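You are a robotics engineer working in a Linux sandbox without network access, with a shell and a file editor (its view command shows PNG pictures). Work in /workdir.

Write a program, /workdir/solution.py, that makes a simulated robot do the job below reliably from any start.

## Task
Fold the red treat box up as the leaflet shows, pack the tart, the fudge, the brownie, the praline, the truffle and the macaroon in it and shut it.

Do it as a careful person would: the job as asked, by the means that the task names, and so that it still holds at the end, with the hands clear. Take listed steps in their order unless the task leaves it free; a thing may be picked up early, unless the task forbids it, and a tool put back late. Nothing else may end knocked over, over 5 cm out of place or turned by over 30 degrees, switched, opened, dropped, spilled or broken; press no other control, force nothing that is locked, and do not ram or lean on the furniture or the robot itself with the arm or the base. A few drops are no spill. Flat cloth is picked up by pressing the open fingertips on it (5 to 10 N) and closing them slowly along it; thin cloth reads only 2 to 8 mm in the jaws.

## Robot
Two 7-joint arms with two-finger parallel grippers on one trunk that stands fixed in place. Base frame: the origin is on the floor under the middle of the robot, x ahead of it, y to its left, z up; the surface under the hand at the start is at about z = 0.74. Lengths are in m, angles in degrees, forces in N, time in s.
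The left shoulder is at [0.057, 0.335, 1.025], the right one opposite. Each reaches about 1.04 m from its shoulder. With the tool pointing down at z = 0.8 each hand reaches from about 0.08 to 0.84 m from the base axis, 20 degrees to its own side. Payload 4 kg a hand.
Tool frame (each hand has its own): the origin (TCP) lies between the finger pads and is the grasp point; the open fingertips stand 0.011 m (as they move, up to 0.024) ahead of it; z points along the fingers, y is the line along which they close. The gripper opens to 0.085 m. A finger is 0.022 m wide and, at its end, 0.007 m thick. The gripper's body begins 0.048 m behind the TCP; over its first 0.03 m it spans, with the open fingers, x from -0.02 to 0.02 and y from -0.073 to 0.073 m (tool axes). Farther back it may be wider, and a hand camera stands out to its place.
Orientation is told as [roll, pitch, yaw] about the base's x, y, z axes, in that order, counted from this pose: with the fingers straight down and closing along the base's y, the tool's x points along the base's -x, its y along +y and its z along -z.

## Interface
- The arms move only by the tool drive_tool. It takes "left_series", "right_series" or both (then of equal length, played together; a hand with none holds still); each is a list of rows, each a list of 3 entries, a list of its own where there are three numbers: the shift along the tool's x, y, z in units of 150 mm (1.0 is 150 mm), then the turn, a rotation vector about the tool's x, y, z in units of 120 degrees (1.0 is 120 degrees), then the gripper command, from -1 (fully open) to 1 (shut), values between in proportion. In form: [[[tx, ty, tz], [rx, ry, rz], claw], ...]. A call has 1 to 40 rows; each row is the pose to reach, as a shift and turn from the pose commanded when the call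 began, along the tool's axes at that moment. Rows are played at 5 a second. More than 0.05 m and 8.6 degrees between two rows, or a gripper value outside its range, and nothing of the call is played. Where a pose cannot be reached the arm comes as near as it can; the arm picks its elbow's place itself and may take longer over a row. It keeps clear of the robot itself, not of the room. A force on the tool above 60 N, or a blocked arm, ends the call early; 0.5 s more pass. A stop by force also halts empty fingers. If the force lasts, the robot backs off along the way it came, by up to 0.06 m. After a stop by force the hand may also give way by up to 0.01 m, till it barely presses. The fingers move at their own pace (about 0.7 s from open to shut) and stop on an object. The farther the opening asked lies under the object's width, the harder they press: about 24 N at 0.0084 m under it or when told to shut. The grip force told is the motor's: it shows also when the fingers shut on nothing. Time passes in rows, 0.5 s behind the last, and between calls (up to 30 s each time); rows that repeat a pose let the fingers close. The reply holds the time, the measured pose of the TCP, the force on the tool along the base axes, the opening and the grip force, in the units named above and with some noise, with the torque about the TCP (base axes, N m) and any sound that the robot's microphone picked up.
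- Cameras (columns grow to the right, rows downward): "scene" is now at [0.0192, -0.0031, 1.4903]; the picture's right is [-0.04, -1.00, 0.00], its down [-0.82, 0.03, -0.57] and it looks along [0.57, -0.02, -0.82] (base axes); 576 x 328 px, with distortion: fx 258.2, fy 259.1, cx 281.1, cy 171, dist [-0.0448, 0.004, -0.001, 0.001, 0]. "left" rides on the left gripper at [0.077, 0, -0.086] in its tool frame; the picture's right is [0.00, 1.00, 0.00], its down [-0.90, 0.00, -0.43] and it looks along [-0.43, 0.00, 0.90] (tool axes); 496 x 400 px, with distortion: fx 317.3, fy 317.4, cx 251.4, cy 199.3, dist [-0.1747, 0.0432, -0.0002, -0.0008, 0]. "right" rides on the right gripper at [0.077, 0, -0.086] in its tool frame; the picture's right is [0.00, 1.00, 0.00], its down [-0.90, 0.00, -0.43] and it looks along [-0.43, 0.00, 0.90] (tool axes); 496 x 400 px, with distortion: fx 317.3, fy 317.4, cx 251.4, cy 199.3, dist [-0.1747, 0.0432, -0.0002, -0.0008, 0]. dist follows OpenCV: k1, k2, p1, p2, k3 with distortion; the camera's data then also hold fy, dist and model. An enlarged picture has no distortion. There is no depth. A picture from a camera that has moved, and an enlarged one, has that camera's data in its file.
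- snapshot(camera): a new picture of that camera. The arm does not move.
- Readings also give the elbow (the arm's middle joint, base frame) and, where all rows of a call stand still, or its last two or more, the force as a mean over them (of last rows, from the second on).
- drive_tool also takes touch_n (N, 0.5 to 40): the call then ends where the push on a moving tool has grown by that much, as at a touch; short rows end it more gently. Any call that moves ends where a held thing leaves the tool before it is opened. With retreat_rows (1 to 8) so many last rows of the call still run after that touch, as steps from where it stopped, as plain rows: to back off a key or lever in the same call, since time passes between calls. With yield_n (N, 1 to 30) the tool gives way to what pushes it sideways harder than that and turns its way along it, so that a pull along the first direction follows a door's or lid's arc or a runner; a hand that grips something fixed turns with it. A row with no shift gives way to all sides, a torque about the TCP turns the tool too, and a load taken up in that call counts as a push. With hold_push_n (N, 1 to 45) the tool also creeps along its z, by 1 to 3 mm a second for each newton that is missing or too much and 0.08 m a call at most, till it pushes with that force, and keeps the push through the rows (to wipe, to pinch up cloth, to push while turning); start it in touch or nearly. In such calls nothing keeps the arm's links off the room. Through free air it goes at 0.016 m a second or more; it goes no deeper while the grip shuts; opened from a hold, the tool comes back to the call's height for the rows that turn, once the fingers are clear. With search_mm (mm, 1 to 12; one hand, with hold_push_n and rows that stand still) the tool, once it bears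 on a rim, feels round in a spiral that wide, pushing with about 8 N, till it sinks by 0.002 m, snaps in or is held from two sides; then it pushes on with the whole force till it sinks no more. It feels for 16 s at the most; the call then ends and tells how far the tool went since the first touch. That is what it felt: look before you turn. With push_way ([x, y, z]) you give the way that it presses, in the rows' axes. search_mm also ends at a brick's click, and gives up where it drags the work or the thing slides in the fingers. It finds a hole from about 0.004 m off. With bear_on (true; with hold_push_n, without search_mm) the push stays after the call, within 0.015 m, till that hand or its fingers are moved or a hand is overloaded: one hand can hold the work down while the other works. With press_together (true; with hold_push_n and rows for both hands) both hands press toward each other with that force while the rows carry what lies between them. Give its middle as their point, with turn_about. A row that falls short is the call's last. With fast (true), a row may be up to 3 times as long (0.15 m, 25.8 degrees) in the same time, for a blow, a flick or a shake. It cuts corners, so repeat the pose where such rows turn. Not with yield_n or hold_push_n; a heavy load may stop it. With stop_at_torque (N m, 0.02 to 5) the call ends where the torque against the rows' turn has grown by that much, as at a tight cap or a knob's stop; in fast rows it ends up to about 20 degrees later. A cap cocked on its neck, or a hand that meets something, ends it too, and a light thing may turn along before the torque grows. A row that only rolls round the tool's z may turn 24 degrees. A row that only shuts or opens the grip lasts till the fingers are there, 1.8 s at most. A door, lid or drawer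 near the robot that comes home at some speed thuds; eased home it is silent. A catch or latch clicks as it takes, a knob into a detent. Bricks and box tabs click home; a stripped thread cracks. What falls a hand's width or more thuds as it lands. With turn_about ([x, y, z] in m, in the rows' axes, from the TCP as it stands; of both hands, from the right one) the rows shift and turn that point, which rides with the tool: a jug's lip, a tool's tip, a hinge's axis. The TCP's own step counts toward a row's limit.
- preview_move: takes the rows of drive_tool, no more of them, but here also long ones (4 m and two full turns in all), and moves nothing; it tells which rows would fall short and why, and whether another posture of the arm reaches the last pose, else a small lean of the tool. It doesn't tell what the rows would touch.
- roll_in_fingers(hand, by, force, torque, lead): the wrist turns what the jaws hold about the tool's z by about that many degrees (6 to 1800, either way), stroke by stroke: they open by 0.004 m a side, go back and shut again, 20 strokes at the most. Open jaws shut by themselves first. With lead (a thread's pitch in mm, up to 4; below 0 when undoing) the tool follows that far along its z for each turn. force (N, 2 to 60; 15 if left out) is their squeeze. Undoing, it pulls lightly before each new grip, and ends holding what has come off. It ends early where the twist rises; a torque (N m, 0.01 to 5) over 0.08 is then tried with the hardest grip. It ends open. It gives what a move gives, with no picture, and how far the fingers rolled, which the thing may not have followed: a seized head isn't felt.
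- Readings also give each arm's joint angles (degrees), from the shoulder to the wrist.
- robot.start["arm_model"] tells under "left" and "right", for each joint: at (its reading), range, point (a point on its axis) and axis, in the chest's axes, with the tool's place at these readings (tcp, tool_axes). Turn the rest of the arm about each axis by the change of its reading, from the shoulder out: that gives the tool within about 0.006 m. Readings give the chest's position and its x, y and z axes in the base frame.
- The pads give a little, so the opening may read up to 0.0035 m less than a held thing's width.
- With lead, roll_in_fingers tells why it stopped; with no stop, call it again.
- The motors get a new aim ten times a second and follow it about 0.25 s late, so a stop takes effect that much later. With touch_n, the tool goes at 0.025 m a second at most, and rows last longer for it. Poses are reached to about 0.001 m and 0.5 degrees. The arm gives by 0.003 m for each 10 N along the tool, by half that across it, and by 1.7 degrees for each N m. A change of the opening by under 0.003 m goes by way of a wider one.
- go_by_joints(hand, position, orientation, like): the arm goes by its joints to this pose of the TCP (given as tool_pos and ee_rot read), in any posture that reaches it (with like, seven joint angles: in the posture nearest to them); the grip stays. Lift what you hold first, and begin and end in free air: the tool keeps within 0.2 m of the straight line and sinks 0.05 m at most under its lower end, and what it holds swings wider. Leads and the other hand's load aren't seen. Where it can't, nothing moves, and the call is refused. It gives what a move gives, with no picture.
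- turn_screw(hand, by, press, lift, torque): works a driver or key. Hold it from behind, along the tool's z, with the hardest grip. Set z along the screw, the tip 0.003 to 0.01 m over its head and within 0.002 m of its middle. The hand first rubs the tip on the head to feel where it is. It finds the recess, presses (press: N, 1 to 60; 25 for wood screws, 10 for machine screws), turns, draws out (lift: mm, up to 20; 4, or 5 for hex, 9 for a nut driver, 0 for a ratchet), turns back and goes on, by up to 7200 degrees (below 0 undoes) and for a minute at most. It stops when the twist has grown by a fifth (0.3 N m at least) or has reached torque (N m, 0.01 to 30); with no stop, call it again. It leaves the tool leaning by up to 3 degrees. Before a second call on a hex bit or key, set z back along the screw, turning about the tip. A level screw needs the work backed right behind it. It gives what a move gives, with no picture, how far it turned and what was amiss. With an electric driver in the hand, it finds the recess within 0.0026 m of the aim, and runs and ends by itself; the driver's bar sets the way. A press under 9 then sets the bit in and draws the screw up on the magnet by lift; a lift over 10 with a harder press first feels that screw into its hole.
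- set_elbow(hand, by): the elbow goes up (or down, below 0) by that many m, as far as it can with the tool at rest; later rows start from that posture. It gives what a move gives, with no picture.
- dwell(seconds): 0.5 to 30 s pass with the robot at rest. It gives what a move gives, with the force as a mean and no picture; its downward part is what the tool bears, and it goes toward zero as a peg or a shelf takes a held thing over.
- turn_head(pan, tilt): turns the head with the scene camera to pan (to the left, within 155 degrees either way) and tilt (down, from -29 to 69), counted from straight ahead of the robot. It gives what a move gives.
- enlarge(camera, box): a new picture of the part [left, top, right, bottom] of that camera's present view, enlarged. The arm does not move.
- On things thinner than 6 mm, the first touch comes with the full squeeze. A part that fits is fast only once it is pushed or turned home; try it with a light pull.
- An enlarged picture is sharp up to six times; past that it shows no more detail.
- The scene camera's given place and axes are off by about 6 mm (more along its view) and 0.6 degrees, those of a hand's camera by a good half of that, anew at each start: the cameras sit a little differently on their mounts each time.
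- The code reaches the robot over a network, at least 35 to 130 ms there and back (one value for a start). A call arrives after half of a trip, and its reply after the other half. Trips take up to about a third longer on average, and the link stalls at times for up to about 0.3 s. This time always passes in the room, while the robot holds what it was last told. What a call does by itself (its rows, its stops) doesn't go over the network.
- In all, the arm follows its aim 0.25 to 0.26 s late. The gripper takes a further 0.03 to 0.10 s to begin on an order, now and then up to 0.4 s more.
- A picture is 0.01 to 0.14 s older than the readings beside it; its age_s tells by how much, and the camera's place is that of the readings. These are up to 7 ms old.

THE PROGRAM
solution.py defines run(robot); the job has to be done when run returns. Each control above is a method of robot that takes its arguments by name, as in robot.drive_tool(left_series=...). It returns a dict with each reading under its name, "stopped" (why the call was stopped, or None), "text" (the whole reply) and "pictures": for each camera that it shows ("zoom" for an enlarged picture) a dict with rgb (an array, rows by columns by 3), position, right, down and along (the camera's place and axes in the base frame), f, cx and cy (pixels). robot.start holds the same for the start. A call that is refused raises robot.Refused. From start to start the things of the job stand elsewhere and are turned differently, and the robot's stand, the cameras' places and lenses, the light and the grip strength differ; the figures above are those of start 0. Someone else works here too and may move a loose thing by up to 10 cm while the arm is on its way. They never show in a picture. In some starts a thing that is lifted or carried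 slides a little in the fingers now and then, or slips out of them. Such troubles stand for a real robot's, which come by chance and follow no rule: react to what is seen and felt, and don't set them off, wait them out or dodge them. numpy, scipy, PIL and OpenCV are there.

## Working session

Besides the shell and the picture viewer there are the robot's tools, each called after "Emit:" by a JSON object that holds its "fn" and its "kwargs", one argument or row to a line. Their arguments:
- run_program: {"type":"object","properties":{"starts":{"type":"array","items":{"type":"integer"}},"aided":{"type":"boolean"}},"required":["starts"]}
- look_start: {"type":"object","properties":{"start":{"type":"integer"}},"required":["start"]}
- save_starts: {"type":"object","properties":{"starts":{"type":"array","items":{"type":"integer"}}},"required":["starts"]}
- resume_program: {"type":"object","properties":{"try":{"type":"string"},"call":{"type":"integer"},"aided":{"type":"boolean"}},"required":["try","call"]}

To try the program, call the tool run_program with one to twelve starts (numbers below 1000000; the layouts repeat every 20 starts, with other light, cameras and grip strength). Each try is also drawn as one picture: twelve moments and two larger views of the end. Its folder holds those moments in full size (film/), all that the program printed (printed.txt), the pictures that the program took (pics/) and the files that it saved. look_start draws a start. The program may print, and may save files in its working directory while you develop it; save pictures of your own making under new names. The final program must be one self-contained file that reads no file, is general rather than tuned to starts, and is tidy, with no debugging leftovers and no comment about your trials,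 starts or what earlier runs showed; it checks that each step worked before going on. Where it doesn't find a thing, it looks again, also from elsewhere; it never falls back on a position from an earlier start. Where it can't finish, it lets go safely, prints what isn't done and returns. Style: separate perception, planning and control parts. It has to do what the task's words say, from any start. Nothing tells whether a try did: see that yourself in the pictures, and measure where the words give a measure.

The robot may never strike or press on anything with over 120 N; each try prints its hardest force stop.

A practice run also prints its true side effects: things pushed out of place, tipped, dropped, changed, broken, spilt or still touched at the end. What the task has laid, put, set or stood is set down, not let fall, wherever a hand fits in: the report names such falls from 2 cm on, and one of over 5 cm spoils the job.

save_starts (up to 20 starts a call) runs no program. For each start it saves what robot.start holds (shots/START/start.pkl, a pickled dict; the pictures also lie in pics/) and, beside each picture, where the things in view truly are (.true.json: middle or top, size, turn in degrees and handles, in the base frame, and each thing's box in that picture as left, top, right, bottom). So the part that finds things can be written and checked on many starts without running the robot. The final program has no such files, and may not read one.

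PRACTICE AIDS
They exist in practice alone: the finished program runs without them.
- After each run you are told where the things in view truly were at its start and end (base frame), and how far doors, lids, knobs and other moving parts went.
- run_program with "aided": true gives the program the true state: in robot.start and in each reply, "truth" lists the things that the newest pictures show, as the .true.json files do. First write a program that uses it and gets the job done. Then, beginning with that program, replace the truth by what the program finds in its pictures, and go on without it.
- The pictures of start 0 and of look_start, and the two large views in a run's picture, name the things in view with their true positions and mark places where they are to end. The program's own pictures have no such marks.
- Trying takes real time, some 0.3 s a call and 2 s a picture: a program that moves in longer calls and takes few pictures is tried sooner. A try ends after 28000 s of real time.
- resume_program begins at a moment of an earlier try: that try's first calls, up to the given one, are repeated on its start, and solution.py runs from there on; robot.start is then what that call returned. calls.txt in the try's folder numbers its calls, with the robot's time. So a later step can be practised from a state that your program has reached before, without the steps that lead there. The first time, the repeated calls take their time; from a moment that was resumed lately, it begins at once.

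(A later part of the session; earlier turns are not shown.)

Emit:
{"fn": "run_program", "kwargs": {
  "starts": [1,7,15,17,12],
  "aided": true
}}

```text
start 1: the program ran to its end; ended at 210 s after 136 calls; force stops 0; side effects: treats is still touched; treats front is still touched; treats inner is still touched; picture: runs/040_start1/film.png
truly, at the start (base frame, m): red treat box middle [0.593, -0.315, 0.741], turned 134.0 degrees; tart middle [0.579, -0.024, 0.749], turned -151.0 degrees; red treat box inside top [0.592, -0.316, 0.743], turned 134.0 degrees; fudge middle [0.484, -0.03, 0.749], turned -93.0 degrees; brownie middle [0.601, 0.083, 0.749], turned -140.0 degrees; praline middle [0.525, 0.28, 0.748], turned 69.0 degrees; truffle middle [0.72, 0.012, 0.753], turned 141.0 degrees; macaroon middle [0.687, 0.158, 0.752], turned -67.0 degrees; red treat box right back ear middle [0.422, -0.314, 0.741], turned to 0.0 degrees (shut 90.0, open 0.0); red treat box right side middle [0.51, -0.229, 0.741], turned to 0.0 degrees (shut 90.0, open 0.0); red treat box back wall middle [0.504, -0.401, 0.741], turned to -0.0 degrees (shut 90.0, open 0.0); red treat box right lid wing middle [0.34, -0.408, 0.741], turned to 0.0 degrees (shut 90.0, open 0.0); red treat box right front ear middle [0.599, -0.144, 0.741], turned to 0.0 degrees (shut 90.0, open 0.0); red treat box lid middle [0.418, -0.484, 0.741], turned to -0.0 degrees (shut 90.0, open 0.0); red treat box front wall middle [0.683, -0.228, 0.741], turned to -0.0 degrees (shut 90.0, open 0.0); red treat box left back ear middle [0.588, -0.485, 0.741], turned to 0.0 degrees (shut 90.0, open 0.0)
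truly, at the end (base frame, m): red treat box middle [0.58, -0.306, 0.741], turned 178.0 degrees; tart middle [0.579, -0.024, 0.749], turned -151.0 degrees; red treat box inside top [0.58, -0.307, 0.743], turned 178.0 degrees; fudge middle [0.484, -0.03, 0.749], turned -93.0 degrees; brownie middle [0.601, 0.083, 0.749], turned -140.0 degrees; praline middle [0.525, 0.28, 0.748], turned 69.0 degrees; truffle middle [0.72, 0.012, 0.753], turned 141.0 degrees; macaroon middle [0.687, 0.158, 0.752], turned -67.0 degrees; red treat box wall top middle [0.584, -0.215, 0.799], turned to 46.6 degrees (shut 90.0, open 0.0); red treat box inner wall middle [0.583, -0.245, 0.802], turned to 38.4 degrees (shut 90.0, open 0.0); red treat box front wall middle [0.584, -0.211, 0.769], turned to 93.2 degrees (shut 90.0, open 0.0); red treat box back wall middle [0.575, -0.43, 0.742], turned to 0.3 degrees (shut 90.0, open 0.0); red treat box right back ear middle [0.51, -0.399, 0.773], turned to 84.9 degrees (shut 90.0, open 0.0); red treat box left back ear middle [0.643, -0.405, 0.773], turned to 84.3 degrees (shut 90.0, open 0.0); red treat box right front ear middle [0.514, -0.222, 0.773], turned to 115.3 degrees (shut 90.0, open 0.0); red treat box left front ear middle [0.653, -0.227, 0.773], turned to 113.0 degrees (shut 90.0, open 0.0)
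truly, parts that move: red treat box right back ear turns from 90 (shut) to 0 (open) degrees: 0 at the start, -13.7 to 160.3 on the way, 84.9 at the end; red treat box right side turns from 90 (shut) to 0 (open) degrees: 0 at the start, 0 to 141.3 on the way, 82.6 at the end; red treat box back wall turns from 90 (shut) to 0 (open) degrees: -0 at the start, -0 to 0.3 on the way, 0.3 at the end; red treat box right lid wing turns from 90 (shut) to 0 (open) degrees: 0 at the start, 0 to 0.8 on the way, 0.8 at the end; red treat box right front ear turns from 90 (shut) to 0 (open) degrees: 0 at the start, -13.7 to 158.9 on the way, 115.3 at the end; red treat box lid turns from 90 (shut) to 0 (open) degrees: -0 at the start, -0 to 0.1 on the way, -0 at the end; red treat box front wall turns from 90 (shut) to 0 (open) degrees: -0 at the start, -0 to 93.6 on the way, 93.2 at the end; red treat box left back ear turns from 90 (shut) to 0 (open) degrees: 0 at the start, -23 to 157.9 on the way, 84.3 at the end

start 7: the program ran to its end; ended at 203 s after 137 calls; force stops 0; side effects: treats is still touched; treats front is still touched; treats inner is still touched; picture: runs/040_start7/film.png
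truly, at the start (base frame, m): red treat box middle [0.392, -0.073, 0.741], turned 172.0 degrees; tart middle [0.493, 0.206, 0.749], turned 84.0 degrees; red treat box inside top [0.392, -0.075, 0.743], turned 172.0 degrees; fudge middle [0.359, 0.362, 0.749], turned -80.0 degrees; brownie middle [0.243, 0.082, 0.749], turned 68.0 degrees; praline middle [0.385, 0.229, 0.748], turned 122.0 degrees; truffle middle [0.584, 0.225, 0.753], turned 52.0 degrees; macaroon middle [0.283, 0.174, 0.752], turned -164.0 degrees; red treat box left side middle [0.51, -0.089, 0.741], turned to 0.0 degrees (shut 90.0, open 0.0); red treat box left front ear middle [0.526, 0.033, 0.741], turned to -0.0 degrees (shut 90.0, open 0.0); red treat box front wall middle [0.409, 0.05, 0.741], turned to -0.0 degrees (shut 90.0, open 0.0); red treat box wall top middle [0.413, 0.081, 0.741], turned to -0.0 degrees (shut 90.0, open 0.0); red treat box left back ear middle [0.494, -0.21, 0.741], turned to 0.0 degrees (shut 90.0, open 0.0); box leaflet middle [0.711, -0.097, 0.873], turned -86.0 degrees; red treat box back wall middle [0.376, -0.196, 0.741], turned to -0.0 degrees (shut 90.0, open 0.0); red treat box inner wall middle [0.417, 0.111, 0.741], turned to -0.0 degrees (shut 90.0, open 0.0)
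truly, at the end (base frame, m): red treat box middle [0.388, -0.148, 0.741], turned -177.0 degrees; red treat box inside top [0.388, -0.15, 0.743], turned -177.0 degrees; brownie middle [0.243, 0.082, 0.749], turned 68.0 degrees; truffle middle [0.584, 0.225, 0.753], turned 52.0 degrees; macaroon middle [0.283, 0.174, 0.752], turned -164.0 degrees; red treat box wall top middle [0.382, -0.05, 0.799], turned to 44.9 degrees (shut 90.0, open 0.0); red treat box inner wall middle [0.384, -0.078, 0.792], turned to 70.3 degrees (shut 90.0, open 0.0); red treat box front wall middle [0.382, -0.05, 0.769], turned to 86.0 degrees (shut 90.0, open 0.0); red treat box left front ear middle [0.446, -0.051, 0.77], turned to 89.2 degrees (shut 90.0, open 0.0); red treat box back wall middle [0.395, -0.272, 0.742], turned to 0.3 degrees (shut 90.0, open 0.0); red treat box left back ear middle [0.457, -0.241, 0.77], turned to 83.4 degrees (shut 90.0, open 0.0); red treat box right back ear middle [0.328, -0.248, 0.772], turned to 83.7 degrees (shut 90.0, open 0.0); red treat box right front ear middle [0.318, -0.058, 0.772], turned to 89.0 degrees (shut 90.0, open 0.0); red treat box left side middle [0.481, -0.143, 0.769], turned to 87.0 degrees (shut 90.0, open 0.0); red treat box right side middle [0.294, -0.153, 0.769], turned to 84.6 degrees (shut 90.0, open 0.0); red treat box lid middle [0.401, -0.391, 0.742], turned to -0.3 degrees (shut 90.0, open 0.0)
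truly, parts that move: red treat box left side turns from 90 (shut) to 0 (open) degrees: 0 at the start, 0 to 145.9 on the way, 87 at the end; red treat box left front ear turns from 90 (shut) to 0 (open) degrees: -0 at the start, -26.3 to 159.1 on the way, 89.2 at the end; red treat box front wall turns from 90 (shut) to 0 (open) degrees: -0 at the start, -0 to 93.7 on the way, 86 at the end; red treat box wall top turns from 90 (shut) to 0 (open) degrees: -0 at the start, -0.4 to 60.9 on the way, 44.9 at the end; red treat box left back ear turns from 90 (shut) to 0 (open) degrees: 0 at the start, -26.3 to 158.2 on the way, 83.4 at the end; red treat box back wall turns from 90 (shut) to 0 (open) degrees: -0 at the start, -0 to 0.4 on the way, 0.3 at the end; red treat box inner wall turns from 90 (shut) to 0 (open) degrees: -0 at the start, -0 to 86.3 on the way, 70.3 at the end; red treat box lid flap turns from 90 (shut) to 0 (open) degrees: 0 at the start, 0 to 0.2 on the way, 0.2 at the end

start 15: the program ran to its end; ended at 104 s after 69 calls; force stops 0; side effects: treats is still touched; treats right side is still touched; picture: runs/040_start15/film.png
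truly, at the start (base frame, m): red treat box middle [0.467, -0.317, 0.741], turned 177.0 degrees; tart middle [0.311, 0.116, 0.749], turned 49.0 degrees; red treat box inside top [0.467, -0.319, 0.743], turned 177.0 degrees; fudge middle [0.425, -0.021, 0.749], turned -168.0 degrees; brownie middle [0.334, 0.256, 0.749], turned 165.0 degrees; praline middle [0.446, 0.192, 0.748], turned 165.0 degrees; truffle middle [0.655, 0.101, 0.753], turned 14.0 degrees; macaroon middle [0.64, 0.003, 0.752], turned -23.0 degrees; red treat box front wall middle [0.473, -0.193, 0.741], turned to -0.0 degrees (shut 90.0, open 0.0); red treat box wall top middle [0.475, -0.162, 0.741], turned to -0.0 degrees (shut 90.0, open 0.0); red treat box inner wall middle [0.476, -0.132, 0.741], turned to -0.0 degrees (shut 90.0, open 0.0); red treat box left front ear middle [0.592, -0.201, 0.741], turned to -0.0 degrees (shut 90.0, open 0.0); red treat box left side middle [0.587, -0.323, 0.741], turned to 0.0 degrees (shut 90.0, open 0.0); box leaflet middle [0.714, -0.35, 0.873], turned -95.0 degrees; red treat box right front ear middle [0.354, -0.189, 0.741], turned to -0.0 degrees (shut 90.0, open 0.0); red treat box right side middle [0.348, -0.312, 0.741], turned to 0.0 degrees (shut 90.0, open 0.0)
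truly, at the end (base frame, m): red treat box middle [0.384, -0.269, 0.741], turned -178.0 degrees; tart middle [0.311, 0.116, 0.749], turned 49.0 degrees; red treat box inside top [0.384, -0.271, 0.743], turned -178.0 degrees; fudge middle [0.425, -0.021, 0.749], turned -168.0 degrees; brownie middle [0.334, 0.256, 0.749], turned 165.0 degrees; praline middle [0.446, 0.192, 0.748], turned 165.0 degrees; red treat box right side middle [0.308, -0.272, 0.764], turned to 125.0 degrees (shut 90.0, open 0.0); red treat box front wall middle [0.379, -0.145, 0.742], turned to 0.1 degrees (shut 90.0, open 0.0); red treat box right front ear middle [0.304, -0.149, 0.764], turned to 0.1 degrees (shut 90.0, open 0.0); red treat box wall top middle [0.378, -0.114, 0.742], turned to -0.2 degrees (shut 90.0, open 0.0); red treat box right back ear middle [0.312, -0.394, 0.764], turned to 0.1 degrees (shut 90.0, open 0.0); red treat box inner wall middle [0.377, -0.084, 0.742], turned to 0.2 degrees (shut 90.0, open 0.0); red treat box back wall middle [0.388, -0.394, 0.741], turned to 0.0 degrees (shut 90.0, open 0.0); red treat box left front ear middle [0.498, -0.143, 0.742], turned to 0.1 degrees (shut 90.0, open 0.0); red treat box left side middle [0.503, -0.265, 0.742], turned to 0.2 degrees (shut 90.0, open 0.0); red treat box left back ear middle [0.507, -0.388, 0.742], turned to 0.2 degrees (shut 90.0, open 0.0)
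truly, parts that move: red treat box front wall turns from 90 (shut) to 0 (open) degrees: -0 at the start, -0 to 0.1 on the way, 0.1 at the end; red treat box wall top turns from 90 (shut) to 0 (open) degrees: -0 at the start, -0.2 to -0 on the way, -0.2 at the end; red treat box inner wall turns from 90 (shut) to 0 (open) degrees: -0 at the start, -0 to 0.2 on the way, 0.2 at the end; red treat box left front ear turns from 90 (shut) to 0 (open) degrees: -0 at the start, -0 to 0.1 on the way, 0.1 at the end; red treat box left side turns from 90 (shut) to 0 (open) degrees: 0 at the start, 0 to 0.2 on the way, 0.2 at the end; red treat box right front ear turns from 90 (shut) to 0 (open) degrees: -0 at the start, -0 to 0.2 on the way, 0.1 at the end; red treat box right side turns from 90 (shut) to 0 (open) degrees: 0 at the start, 0 to 125 on the way, 125 at the end; red treat box right lid wing turns from 90 (shut) to 0 (open) degrees: 0 at the start, 0 to 0.3 on the way, 0.3 at the end

start 17: the program ran to its end; ended at 206 s after 137 calls; force stops 0; side effects: treats is still touched; treats inner is still touched; treats front is still touched; picture: runs/040_start17/film.png
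truly, at the start (base frame, m): red treat box middle [0.527, -0.206, 0.741], turned -180.0 degrees; tart middle [0.404, 0.087, 0.749], turned 153.0 degrees; red treat box inside top [0.527, -0.208, 0.743], turned -180.0 degrees; fudge middle [0.56, 0.177, 0.749], turned -145.0 degrees; brownie middle [0.401, 0.225, 0.749], turned -163.0 degrees; praline middle [0.539, 0.277, 0.748], turned 130.0 degrees; truffle middle [0.619, 0.058, 0.753], turned -115.0 degrees; macaroon middle [0.625, 0.31, 0.752], turned 7.0 degrees; red treat box front wall middle [0.527, -0.082, 0.741], turned to -0.0 degrees (shut 90.0, open 0.0); red treat box wall top middle [0.527, -0.051, 0.741], turned to -0.0 degrees (shut 90.0, open 0.0); red treat box right side middle [0.408, -0.207, 0.741], turned to 0.0 degrees (shut 90.0, open 0.0); red treat box right front ear middle [0.408, -0.084, 0.741], turned to -0.0 degrees (shut 90.0, open 0.0); red treat box left side middle [0.647, -0.206, 0.741], turned to 0.0 degrees (shut 90.0, open 0.0); red treat box inner wall middle [0.526, -0.021, 0.741], turned to -0.0 degrees (shut 90.0, open 0.0); red treat box left front ear middle [0.646, -0.083, 0.741], turned to -0.0 degrees (shut 90.0, open 0.0); red treat box back wall middle [0.528, -0.331, 0.741], turned to -0.0 degrees (shut 90.0, open 0.0)
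truly, at the end (base frame, m): red treat box middle [0.491, -0.179, 0.741], turned 180.0 degrees; tart middle [0.404, 0.087, 0.749], turned 153.0 degrees; red treat box inside top [0.491, -0.18, 0.743], turned 180.0 degrees; brownie middle [0.401, 0.225, 0.749], turned -163.0 degrees; praline middle [0.539, 0.277, 0.748], turned 130.0 degrees; truffle middle [0.619, 0.058, 0.753], turned -115.0 degrees; red treat box inner wall middle [0.491, -0.102, 0.784], turned to 101.6 degrees (shut 90.0, open 0.0); red treat box front wall middle [0.491, -0.08, 0.769], turned to 85.7 degrees (shut 90.0, open 0.0); red treat box wall top middle [0.491, -0.08, 0.799], turned to 34.7 degrees (shut 90.0, open 0.0); red treat box right front ear middle [0.428, -0.085, 0.77], turned to 89.2 degrees (shut 90.0, open 0.0); red treat box back wall middle [0.491, -0.303, 0.742], turned to 0.4 degrees (shut 90.0, open 0.0); red treat box left front ear middle [0.554, -0.085, 0.77], turned to 89.2 degrees (shut 90.0, open 0.0); red treat box left back ear middle [0.554, -0.274, 0.77], turned to 84.9 degrees (shut 90.0, open 0.0); red treat box right back ear middle [0.427, -0.276, 0.77], turned to 82.4 degrees (shut 90.0, open 0.0); red treat box left side middle [0.583, -0.179, 0.769], turned to 88.2 degrees (shut 90.0, open 0.0); red treat box right side middle [0.398, -0.179, 0.769], turned to 88.4 degrees (shut 90.0, open 0.0)
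truly, parts that move: red treat box front wall turns from 90 (shut) to 0 (open) degrees: -0 at the start, -0 to 92.3 on the way, 85.7 at the end; red treat box wall top turns from 90 (shut) to 0 (open) degrees: -0 at the start, -0.2 to 44.3 on the way, 34.7 at the end; red treat box right side turns from 90 (shut) to 0 (open) degrees: 0 at the start, 0 to 146.9 on the way, 88.4 at the end; red treat box right front ear turns from 90 (shut) to 0 (open) degrees: -0 at the start, -27.9 to 160 on the way, 89.2 at the end; red treat box left side turns from 90 (shut) to 0 (open) degrees: 0 at the start, 0 to 144.4 on the way, 88.2 at the end; red treat box inner wall turns from 90 (shut) to 0 (open) degrees: -0 at the start, -0 to 103 on the way, 101.6 at the end; red treat box left front ear turns from 90 (shut) to 0 (open) degrees: -0 at the start, -22.3 to 157.3 on the way, 89.2 at the end; red treat box back wall turns from 90 (shut) to 0 (open) degrees: -0 at the start, -0 to 0.4 on the way, 0.4 at the end

start 12: the program ran to its end; ended at 22 s after 11 calls; force stops 0; side effects: none; picture: runs/040_start12/film.png
truly, at the start (base frame, m): red treat box middle [0.507, -0.091, 0.741], turned 152.0 degrees; tart middle [0.516, 0.359, 0.749], turned -73.0 degrees; red treat box inside top [0.506, -0.093, 0.743], turned 152.0 degrees; fudge middle [0.674, 0.292, 0.749], turned -149.0 degrees; brownie middle [0.608, 0.174, 0.749], turned 109.0 degrees; praline middle [0.44, 0.22, 0.748], turned -169.0 degrees; truffle middle [0.734, 0.188, 0.753], turned 169.0 degrees; macaroon middle [0.422, 0.339, 0.752], turned 120.0 degrees; red treat box right side middle [0.402, -0.036, 0.741], turned to 0.0 degrees (shut 90.0, open 0.0); red treat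 box right back ear middle [0.344, -0.144, 0.741], turned to 0.0 degrees (shut 90.0, open 0.0); red treat box right front ear middle [0.459, 0.073, 0.741], turned to -0.0 degrees (shut 90.0, open 0.0); red treat box back wall middle [0.449, -0.201, 0.741], turned to -0.0 degrees (shut 90.0, open 0.0); red treat box front wall middle [0.565, 0.019, 0.741], turned to -0.0 degrees (shut 90.0, open 0.0); red treat box wall top middle [0.579, 0.046, 0.741], turned to -0.0 degrees (shut 90.0, open 0.0); red treat box inner wall middle [0.593, 0.073, 0.741], turned to -0.0 degrees (shut 90.0, open 0.0); red treat box right lid wing middle [0.296, -0.259, 0.741], turned to 0.0 degrees (shut 90.0, open 0.0)
truly, at the end (base frame, m): red treat box middle [0.507, -0.091, 0.741], turned 152.0 degrees; tart middle [0.516, 0.359, 0.749], turned -73.0 degrees; red treat box inside top [0.506, -0.093, 0.743], turned 152.0 degrees; fudge middle [0.674, 0.292, 0.749], turned -149.0 degrees; brownie middle [0.608, 0.174, 0.749], turned 109.0 degrees; praline middle [0.44, 0.22, 0.748], turned -169.0 degrees; truffle middle [0.734, 0.188, 0.753], turned 169.0 degrees; macaroon middle [0.422, 0.339, 0.752], turned 120.0 degrees; red treat box lid flap middle [0.34, -0.407, 0.741], turned to 0.0 degrees (shut 90.0, open 0.0); red treat box right front ear middle [0.459, 0.073, 0.741], turned to -0.0 degrees (shut 90.0, open 0.0); red treat box left lid wing middle [0.488, -0.36, 0.741], turned to 0.0 degrees (shut 90.0, open 0.0); red treat box lid middle [0.393, -0.306, 0.741], turned to 0.0 degrees (shut 90.0, open 0.0); red treat box inner wall middle [0.593, 0.073, 0.741], turned to -0.0 degrees (shut 90.0, open 0.0); red treat box right lid wing middle [0.296, -0.259, 0.741], turned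 to 0.0 degrees (shut 90.0, open 0.0); red treat box wall top middle [0.579, 0.046, 0.741], turned to -0.0 degrees (shut 90.0, open 0.0)
truly, parts that move: red treat box right side turns from 90 (shut) to 0 (open) degrees: 0 at the start, 0 to 0 on the way, 0 at the end; red treat box right back ear turns from 90 (shut) to 0 (open) degrees: 0 at the start, 0 to 0 on the way, 0 at the end; red treat box right front ear turns from 90 (shut) to 0 (open) degrees: -0 at the start, -0 to -0 on the way, -0 at the end; red treat box back wall turns from 90 (shut) to 0 (open) degrees: -0 at the start, -0 to -0 on the way, -0 at the end; red treat box front wall turns from 90 (shut) to 0 (open) degrees: -0 at the start, -0 to -0 on the way, -0 at the end; red treat box wall top turns from 90 (shut) to 0 (open) degrees: -0 at the start, -0 to -0 on the way, -0 at the end; red treat box inner wall turns from 90 (shut) to 0 (open) degrees: -0 at the start, -0 to -0 on the way, -0 at the end; red treat box right lid wing turns from 90 (shut) to 0 (open) degrees: 0 at the start, 0 to 0 on the way, 0 at the end
```

```bash
cd /workdir; ls; ls runs | tail -8; cat my/p.sh; my/p.sh 040 | cut -c1-220 | tail -150
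```

```text
__pycache__
my
pics
runs
shots
solution.py
src
start0
039_start1
039_start16
039_start7
040_start1
040_start12
040_start15
040_start17
040_start7
#!/bin/bash
# p.sh [run number] [grep pattern] [start]
n=${1:-$(ls /workdir/runs | sort | tail -1 | cut -c1-3)}
for d in /workdir/runs/${n}_start${3:-*}; do echo "== $(basename $d)"; grep -E "${2:-^(STEP|SV|FAIL|DONE|NOTE)}" $d/log.txt | cut -c1-${W:-210}; done
== 040_start1
STEP find_blank #0 t0 at 500,-150,740 0.0 J 6,19,-30,85,10,78,144 -40,36,-82,88,36,86,137
STEP slide_blank #14 t27 at 592,-314,740 -45.8 J 37,64,-15,36,14,55,-47 -15,38,2,114,-3,28,19
STEP fold_sides #35 t57 at 580,-307,740 -2.4 J 35,50,-14,62,11,56,-48 -37,44,-6,72,-10,62,37
SV1 #38 moved(0,0,0.0) err(1,-0,0.4)  ag 0.91/302 pics 2 cpu 0.2
SV2 #51 moved(-2,1,0.2) err(1,-0,0.2) ns=41/17 ag 0.80/161 pics 2 cpu 0.4
SV3 #56 moved(1,-0,-0.1) err(0,0,0.2) nbe=-1 nfe=-0 ns=82 ag 0.85/246 pics 2 cpu 0.9
SV4 #67 moved(0,0,-0.1) err(-0,-0,0.3) fs=18 ns=82 ag 0.73/237 pics 2 cpu 0.5
SV5 #73 moved(-0,0,-0.0) err(0,-1,0.4) fbe=-9 ffe=-8 fs=84 ns=83 ag 0.79/328 pics 2 cpu 0.9
STEP fold_ears #73 t117 at 580,-305,740 -2.4 J 36,65,-18,59,7,34,-43 -2,58,0,50,-0,72,-0
SV6 #80 moved(-0,-0,0.1) err(1,-0,0.3) fbe=85 ffe=-8 fs=80 ns=83 ag 0.81/373 pics 2 cpu 1.0
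SV7 #84 moved(0,-0,-0.2) err(0,-0,0.5) fbe=85? ffe=-8 fs=79 nbe=86 ns=79 ag 0.83/330 pics 2 cpu 1.0
SV8 #92 moved(0,1,0.1) err(0,-1,0.4) fbe=85 ffe=-8? fs=80 nbe=85 ns=79? ag 0.84/388 pics 2 cpu 0.3
SV9 #100 moved(-1,-0,0.0) err(1,-1,0.4) fbe=85 ffe=85 fs=82 nbe=83 ns=80 ag 0.79/395 pics 2 cpu 0.9
SV10 #104 moved(1,-0,0.0) err(0,-1,0.3) fbe=85 ffe=85 fs=86 nbe=84 ns=79 ag 0.83/392 pics 2 cpu 0.4
SV11 #108 moved(-1,-0,0.3) err(-0,-1,0.1) fbe=85 ffe=85 fs=86 nbe=84 ns=79 ag 0.84/392 pics 2 cpu 0.4
SV12 #112 moved(-1,0,0.2) err(1,-1,-0.2) fbe=85 ffe=85? fs=83 nbe=83 nfe=82 ns=80 ag 0.76/318 pics 2 cpu 1.0
SV13 #116 moved(0,-0,-0.0) err(1,-1,-0.1) fbe=85 ffe=85 fs=83/85 nbe=84 nfe=82 ns=83 ag 0.75/257 pics 2 cpu 0.5
SV14 #120 moved(0,-0,-0.2) err(2,-0,0.0) fbe=85 ffe=85 fs=83 nbe=84 nfe=81 ns=83 ag 0.76/258 pics 2 cpu 0.5
STEP fold_front #120 t183 at 578,-306,740 -2.0 J 45,56,-14,56,5,60,-52 -29,53,-22,88,-4,45,15
SV15 #130 moved(1,-1,-0.4) err(0,0,0.4) fbe=85 ffe=85? fs=84 fw=1 iw=15 nbe=84 nfe=82? ns=83 wt=-0/3 ag 0.85/296 pics 2 cpu 0.6
FAIL Failure('stopped in row 2 (left hand): the arm was blocked; the commanded pose is now the measured one') roll_inner_wall:1053 <- fold_front:1070 <- dev_run:1228 J 41,56,-8,66,4,32,-44 -28,52,-22,89,-4,44,1
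== 040_start12
STEP find_blank #0 t0 at 500,-150,740 0.0 J -27,17,-41,93,12,74,164 42,18,-4,82,1,80,135
FAIL Failure('the box is not to be seen') locate:506 <- find_blank:863 <- dev_run:1228 J -7,5,-14,96,1,79,-8 -32,8,5,92,-1,80,37
== 040_start15
STEP find_blank #0 t0 at 500,-150,740 0.0 J 1,32,-38,72,19,82,143 -26,30,-62,85,27,81,144
STEP slide_blank #14 t27 at 467,-317,740 -2.5 J 46,58,-15,43,13,81,-56 -20,41,3,108,-4,32,25
STEP fold_sides #40 t62 at 380,-270,740 -0.3 J 32,34,-32,100,30,41,-78 -54,24,-11,112,-11,46,52
SV1 #43 moved(-0,0,-0.0) err(-0,-1,0.3)  ag 0.91/296 pics 2 cpu 0.2
SV2 #55 moved(-0,0,0.3) err(0,-1,0.0) ns=7 ag 0.91/113 pics 2 cpu 0.5
SV3 #63 moved(1,-0,0.6) err(0,-1,-0.6) ns=9 ag 0.90/100 pics 2 cpu 0.4
FAIL Failure('the right hand did not get where it was sent') crease:948 <- fold_up:963 <- fold_sides:973 <- dev_run:1228 J 49,49,-12,99,39,8,-93 29,36,-9,130,41,44,-74
== 040_start17
STEP find_blank #0 t0 at 500,-150,740 0.0 J -15,20,-35,85,11,79,159 -2,32,-37,80,19,75,144
STEP slide_blank #14 t26 at 527,-206,740 0.5 J 37,50,-10,57,8,73,-46 -6,43,3,102,-3,36,10
STEP fold_sides #22 t38 at 491,-182,740 -0.2 J 26,31,-14,100,7,37,-42 -34,26,-10,108,-12,44,33
SV1 #25 moved(-0,0,0.0) err(0,-0,0.2)  ag 0.86/294 pics 2 cpu 0.2
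SV2 #37 moved(0,-0,0.2) err(1,0,0.1) ns=16 ag 0.93/176 pics 2 cpu 0.4
SV3 #43 moved(0,0,-0.0) err(-0,-0,0.1) nbe=-13 nfe=-11 ns=85 ag 0.82/255 pics 2 cpu 1.0
SV4 #54 moved(1,-0,-0.2) err(-1,0,0.3) fs=18 nbe=-11? nfe=-12 ns=86 ag 0.78/274 pics 2 cpu 0.4
SV5 #60 moved(-0,0,0.1) err(-0,0,0.3) fbe=-7 ffe=-6/-8 fs=85 nbe=-11? nfe=-11 ns=86 ag 0.82/375 pics 2 cpu 1.0
STEP fold_ears #60 t96 at 491,-182,740 -0.3 J 30,50,-17,97,6,11,-44 7,47,-6,73,5,60,-14
SV6 #67 moved(-0,0,-0.0) err(-0,0,0.3) fbe=85 ffe=-6/-8 fs=81 nbe=-11? nfe=-12 ns=87 ag 0.80/396 pics 2 cpu 1.0
SV7 #71 moved(1,-0,-0.1) err(-1,0,0.4) fbe=86? ffe=-6/-8 fs=79 nbe=82 nfe=-12 ns=83 ag 0.85/343 pics 2 cpu 1.0
SV8 #77 moved(-0,0,0.1) err(-0,-0,0.3) fbe=85 ffe=-8 fs=81 nbe=82 nfe=-13? ns=83? ag 0.81/419 pics 2 cpu 0.4
SV9 #85 moved(-0,0,0.0) err(-0,-1,0.3) fbe=85 ffe=82 fs=81 nbe=82 nfe=-12? ns=84 ag 0.85/401 pics 2 cpu 1.0
SV10 #89 moved(0,-0,-0.0) err(-0,-0,0.3) fbe=85 ffe=81 fs=86 nbe=82 nfe=-12? ns=83 ag 0.85/392 pics 2 cpu 0.4
SV11 #93 moved(-1,0,0.2) err(0,-1,0.1) fbe=85 ffe=81 fs=86 nbe=82 nfe=-12? ns=83 ag 0.86/391 pics 2 cpu 0.5
SV12 #97 moved(-0,0,0.1) err(0,-1,-0.0) fbe=85 ffe=82? fs=84 nbe=82 nfe=84 ns=84 ag 0.80/319 pics 2 cpu 1.0
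SV13 #101 moved(-0,-0,-0.0) err(1,-1,-0.0) fbe=85 ffe=82/80 fs=83 nbe=83 nfe=84 ns=86 ag 0.78/265 pics 2 cpu 0.4
SV14 #105 moved(0,-0,-0.0) err(1,-0,0.0) fbe=85 ffe=82/80 fs=83 nbe=83 nfe=84 ns=85 ag 0.77/267 pics 2 cpu 0.4
STEP fold_front #105 t158 at 490,-182,740 -0.0 J 37,38,-21,94,9,40,-59 -28,50,-38,109,18,29,-15
SV15 #115 moved(1,-0,-0.3) err(-1,-0,0.4) fbe=85 ffe=81? fs=85 fw=-0 iw=16/14 nbe=82 nfe=85/82 ns=86 wt=1/4 ag 0.86/291 pics 2 cpu 0.5
FAIL Failure("the inner wall's tabs do not click home") fold_front:1071 <- dev_run:1228 J 60,49,10,92,24,26,-75 -28,50,-38,109,18,28,-15
== 040_start7
STEP find_blank #0 t0 at 500,-150,740 0.0 J 121,-43,73,95,42,98,133 21,26,-21,80,9,76,138
STEP slide_blank #14 t24 at 392,-74,740 -7.5 J 33,29,-9,99,5,53,-43 8,33,-5,130,9,17,-21
STEP fold_sides #22 t36 at 392,-156,740 -0.2 J 40,24,-3,112,-2,32,-41 -58,24,-34,118,1,39,25
SV1 #25 moved(-0,-0,-0.1) err(-0,1,0.3)  ag 0.88/326 pics 2 cpu 0.3
SV2 #36 moved(-0,0,0.4) err(-0,0,-0.1) ns=16 ag 0.93/167 pics 2 cpu 0.4
SV3 #41 moved(0,0,-0.1) err(-0,0,0.0) nbe=-2 nfe=-1 ns=82 ag 0.90/189 pics 2 cpu 0.9
SV4 #51 moved(0,-0,-0.0) err(-1,0,0.0) fs=18 nbe=-2? nfe=-3 ns=83 ag 0.87/289 pics 2 cpu 0.5
SV5 #57 moved(-0,0,0.0) err(-0,0,0.0) fbe=-10 ffe=-9 fs=85 nbe=-2? nfe=-2 ns=83 ag 0.91/384 pics 2 cpu 1.1
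STEP fold_ears #57 t90 at 392,-156,740 -0.0 J 37,44,-14,115,-8,-1,-37 0,39,-25,93,19,52,-32
SV6 #64 moved(-0,0,0.0) err(-0,0,-0.0) fbe=84 ffe=-9 fs=82 nbe=-1? nfe=-2 ns=84 ag 0.88/388 pics 2 cpu 1.1
SV7 #68 moved(2,0,0.6) err(-0,0,0.4) fbe=83? ffe=-9 fs=81 nbe=84 nfe=-3 ns=79 ag 0.93/327 pics 2 cpu 0.9
SV8 #74 moved(-0,0,0.1) err(-0,0,0.3) fbe=84 ffe=-10? fs=82 nbe=84 nfe=-3? ns=80 ag 0.91/372 pics 2 cpu 0.4
SV9 #84 moved(-0,0,0.0) err(0,-0,0.3) fbe=84 ffe=82 fs=83 nbe=83 nfe=-2? ns=80 ag 0.90/399 pics 2 cpu 0.9
SV10 #88 moved(0,-0,-0.0) err(0,-0,0.3) fbe=83 ffe=81 fs=86 nbe=83 nfe=-2? ns=80 ag 0.91/387 pics 2 cpu 0.5
SV11 #92 moved(-0,0,0.1) err(-1,-0,0.1) fbe=83 ffe=81 fs=86 nbe=84 nfe=-2? ns=80 ag 0.91/386 pics 2 cpu 0.4
SV12 #96 moved(-1,0,0.2) err(-0,-0,-0.0) fbe=83 ffe=83? fs=84 nbe=84 nfe=82 ns=82 ag 0.85/312 pics 2 cpu 1.0
SV13 #100 moved(-0,-0,0.0) err(0,-0,-0.0) fbe=83 ffe=83/81 fs=84 nbe=84 nfe=82 ns=83 ag 0.83/227 pics 2 cpu 0.4
SV14 #104 moved(0,0,-0.1) err(1,-0,0.0) fbe=83 ffe=83/81 fs=84 nbe=84 nfe=82 ns=83 ag 0.78/232 pics 2 cpu 0.5
STEP fold_front #104 t151 at 393,-156,740 1.0 J 48,30,-15,110,3,31,-64 -30,47,-43,127,34,17,-34
SV15 #115 moved(1,-0,-0.2) err(0,1,0.3) fbe=83 ffe=81? fs=85 fw=1 iw=14/11 nbe=84 nfe=83? ns=84 wt=-0/4 ag 0.91/290 pics 2 cpu 0.6
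FAIL Failure("the inner wall's tabs do not click home") fold_front:1071 <- dev_run:1228 J 88,47,24,113,66,23,-136 -29,47,-42,128,34,16,-34
```

```bash
cd /workdir; wc -l src/*.py; cat src/a_geometry.py src/b_model.py
```

```text
  119 src/a_geometry.py
  111 src/b_model.py
  302 src/c_perception.py
  119 src/d_planning.py
   76 src/dev.py
  140 src/e_control.py
  364 src/f_job.py
 1231 total
"""Fold a roll-end treat box, pack six treats in it and shut it.

Parts: geometry and the model of the box; perception; planning; control; the job's steps.
Box axes: origin under the middle of the floor, y towards the front wall, z up.
"""
import cv2
import numpy as np
from scipy.optimize import least_squares, linear_sum_assignment
from scipy.spatial.transform import Rotation

# ======================================================================================
# Geometry
# ======================================================================================

UP = np.array([0.0, 0.0, 1.0])
TOOL_DOWN = np.diag([-1.0, 1.0, -1.0])
SHOULDER = {"left": np.array([0.057, 0.335, 1.025]), "right": np.array([0.057, -0.335, 1.025])}
ROUGH_TABLE_HEIGHT = 0.74
MAX_OPENING = 0.085
HALF_FINGER = 0.011
WRIST_TO_TCP = 0.3095
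WRIST_RANGE = (0.255, 0.705)  # from the shoulder
GIVE = 0.0006  # m that an arm gives for each N
SPRAWL = 0.4  # share of that by which a hand that presses down strays away from its shoulder


class Failure(Exception):
    """A step did not work."""


def vec(*v):
    return np.array(v, float)


def norm(v):
    return float(np.linalg.norm(v))


def unit(v):
    return np.asarray(v, float) / norm(v)


def cosd(a):
    return np.cos(np.radians(a))


def sind(a):
    return np.sin(np.radians(a))


def wrap(degrees, period=360):
    return (degrees + period / 2) % period - period / 2


def turn(axis, degrees):
    return cv2.Rodrigues(unit(axis) * np.radians(degrees))[0]


def tip_reach(opening):
    """How far the fingertips stand ahead of the TCP."""
    return float(np.interp(opening, [0, 0.02, 0.04, 0.06, 0.075, 0.085],
                           [0.024, 0.0236, 0.0222, 0.0188, 0.0148, 0.011]))


class Pose:
    """A hand's pose, told by the point midway between its fingertips."""

    def __init__(self, tip, axes, opening=0.0):
        self.tip, self.axes, self.opening = np.asarray(tip, float), axes, opening

    @property
    def tcp(self):
        return self.tip - self.axes[:, 2] * tip_reach(self.opening)

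    @property
    def wrist(self):
        return self.tcp - self.axes[:, 2] * WRIST_TO_TCP

    def behind(self, distance, x=0.0, y=0.0):
        """A point of the hand, so far up from its fingertips."""
        return self.tip + self.axes @ vec(x, y, -distance)

    def moved(self, shift):
        return Pose(self.tip + shift, self.axes, self.opening)

    def at_height(self, z):
        return self.moved(UP * (z - self.tip[2]))

    def opened(self, opening):
        return Pose(self.tip, self.axes, opening)


class Frame:
    """A place and heading on the table."""

    def __init__(self, origin, yaw):
        self.origin, self.yaw, self.axes = np.asarray(origin, float), float(yaw), turn(UP, yaw)

    def point(self, p):
        return self.origin + self.way(p)

    def way(self, d):
        return np.asarray(d, float) @ self.axes.T

    def local(self, p):
        return (np.asarray(p, float) - self.origin) @ self.axes

    def tool(self, yaw, lean=(0, 0)):
        """Tool axes: fingers down, turned by yaw, the wrist leaning so many degrees towards x and y."""
        tilt = cv2.Rodrigues(np.radians([-lean[1], lean[0], 0.0]))[0]
        return self.axes @ tilt @ turn(UP, yaw) @ TOOL_DOWN

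    def pose(self, p, yaw=180, lean=(0, 0), opening=0.0):
        return Pose(self.point(p), self.tool(yaw, lean), opening)

    def towards(self, other, share):
        return Frame(self.origin + (other.origin - self.origin) * share,
                     self.yaw + wrap(other.yaw - self.yaw) * share)

# --------------------------------------------------------------------------------------
# The box: stiff panels, told by their corners on the flat blank, that turn about folds
# --------------------------------------------------------------------------------------

CARD = 0.003
HALF_WIDTH, HALF_DEPTH = 0.0915, 0.0965
WALL = 0.0553
EAR_FOLD = 0.0932
LID_FOLD, FLAP_FOLD, WING_FOLD = -0.1518, -0.335, 0.087
SIDES = {-1: "near", 1: "far"}
ENDS = {-1: "back", 1: "front"}


class Panel:
    """A convex piece of card whose first two corners span the fold that joins it to its parent."""

    def __init__(self, parent, corners):
        self.parent = parent
        self.corners = np.array([[x, y, CARD / 2] for x, y in corners])
        self.runs = np.roll(self.corners, -1, axis=0) - self.corners
        outward = np.array([unit(np.cross(run, UP)) for run in self.runs])
        outward *= np.sign(outward[0] @ (self.corners[0] - self.corners.mean(axis=0)))
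        self.out = -outward[0]
        self.length = float(np.max((self.corners - self.corners[0]) @ self.out))
        self.normals = np.vstack([outward, UP, -UP])
        self.offsets = np.append(np.sum(outward * self.corners, axis=1), [CARD, 0.0])
        self.is_cut = np.append(np.arange(len(corners)) > 0, [False, False])
        rim = [(corner + run * t + UP * face, unit(run))
               for corner, run in zip(self.corners, self.runs) if norm(run) > 0.012
               for t in np.linspace(0, 1, int(norm(run) / 0.007) + 2)[1:-1] for face in (-CARD / 2, CARD / 2)]
        self.rim, self.rim_way = map(np.array, zip(*rim))


def symmetric(half):
    """Corners of a panel that lies across the blank's long axis, from those on one side."""
    return [(-half[0][0], half[0][1])] + half + [(-x, y) for x, y in half[:0:-1]]


def cut_blank():
    top = HALF_DEPTH + WALL
    panels = {
        "floor": Panel(None, symmetric([(HALF_WIDTH, -HALF_DEPTH), (HALF_WIDTH, HALF_DEPTH)])),
        "front wall": Panel("floor", symmetric([(HALF_WIDTH, HALF_DEPTH), (HALF_WIDTH, top)])),
        "wall top": Panel("front wall", symmetric([(0.088, top), (0.088, 0.1583)])),
        "inner wall": Panel("wall top", symmetric([(0.088, 0.1583), (0.086, 0.2097)])),
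        "back wall": Panel("floor", symmetric([(HALF_WIDTH, -HALF_DEPTH), (HALF_WIDTH, LID_FOLD)])),
        "lid": Panel("back wall", symmetric([(WING_FOLD, LID_FOLD), (WING_FOLD, FLAP_FOLD)])),
        "flap": Panel("lid", symmetric([(0.082, FLAP_FOLD), (0.070, -0.3815)]))}
    side = [(HALF_WIDTH, -EAR_FOLD), (HALF_WIDTH, EAR_FOLD), (0.146, EAR_FOLD), (0.146, -EAR_FOLD)]
    ear = [(0.094, EAR_FOLD), (0.144, EAR_FOLD), (0.144, 0.134), (0.134, 0.1525), (0.094, 0.1525)]
    tab = [(0.033, 0.2097), (0.067, 0.2097), (0.067, 0.2127), (0.033, 0.2127)]
    wing = [(WING_FOLD, -0.328), (WING_FOLD, -0.156), (0.102, -0.164), (0.121, -0.182), (0.1335, -0.209), (0.1335, -0.31)]
    for sx, name in SIDES.items():
        panels[name + " side"] = Panel("floor", [(sx * x, y) for x, y in side])
        panels[name + " tab"] = Panel("inner wall", [(sx * x, y) for x, y in tab])
        panels[name + " wing"] = Panel("lid", [(sx * x, y) for x, y in wing])
        for sy, end in ENDS.items():
            panels["%s %s ear" % (name, end)] = Panel(name + " side", [(sx * x, sy * y) for x, y in ear])
    for panel in panels.values():
        if panel.parent and panel.length > CARD * 2:
            parent = panels[panel.parent]
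            parent.is_cut &= parent.normals @ panel.out < 0.99
    return panels


PANELS = cut_blank()


def with_offspring(names):
    family = set(names)
    for name, panel in PANELS.items():
        if panel.parent in family:
            family.add(name)
    return family


class Box:
    """Where the box is and how far each panel is folded."""

    def __init__(self, frame, angles=None):
        self.frame, self.angles = frame, angles or dict.fromkeys(PANELS, 0.0)
        self.places = {"floor": (frame.axes, frame.origin)}
        for name, panel in PANELS.items():
            if panel.parent:
                axes, origin = self.places[panel.parent]
                fold, pivot = turn(vec(panel.out[1], -panel.out[0], 0), self.angles[name]), panel.corners[0]
                self.places[name] = (axes @ fold, origin + axes @ (pivot - fold @ pivot))

    def folded(self, angles):
        return Box(self.frame, {**self.angles, **angles})

    def point(self, name, p):
        """Where points of a panel, told as on the flat blank, are now."""
        axes, origin = self.places[name]
        return origin + np.asarray(p, float) @ axes.T

    def cast(self, eye, rays):
        """For rays from one point: the panel that each meets first ("" for none), and whether on a red face."""
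        depth, met, red = np.full(len(rays), np.inf), np.full(len(rays), "", object), np.zeros(len(rays), bool)
        for name, panel in PANELS.items():
            axes, origin = self.places[name]
            normals = panel.normals @ axes.T
            slope = rays @ normals.T + 1e-12
            at = (panel.offsets - normals @ (eye - origin)) / slope
            enters = np.where(slope < 0, at, -np.inf)
            entry = enters.max(axis=1)
            hit = (entry > 0) & (entry < depth) & (entry < np.where(slope > 0, at, np.inf).min(axis=1))
            depth[hit], met[hit], red[hit] = entry[hit], name, ~panel.is_cut[enters[hit].argmax(axis=1)]
        return met, red
```

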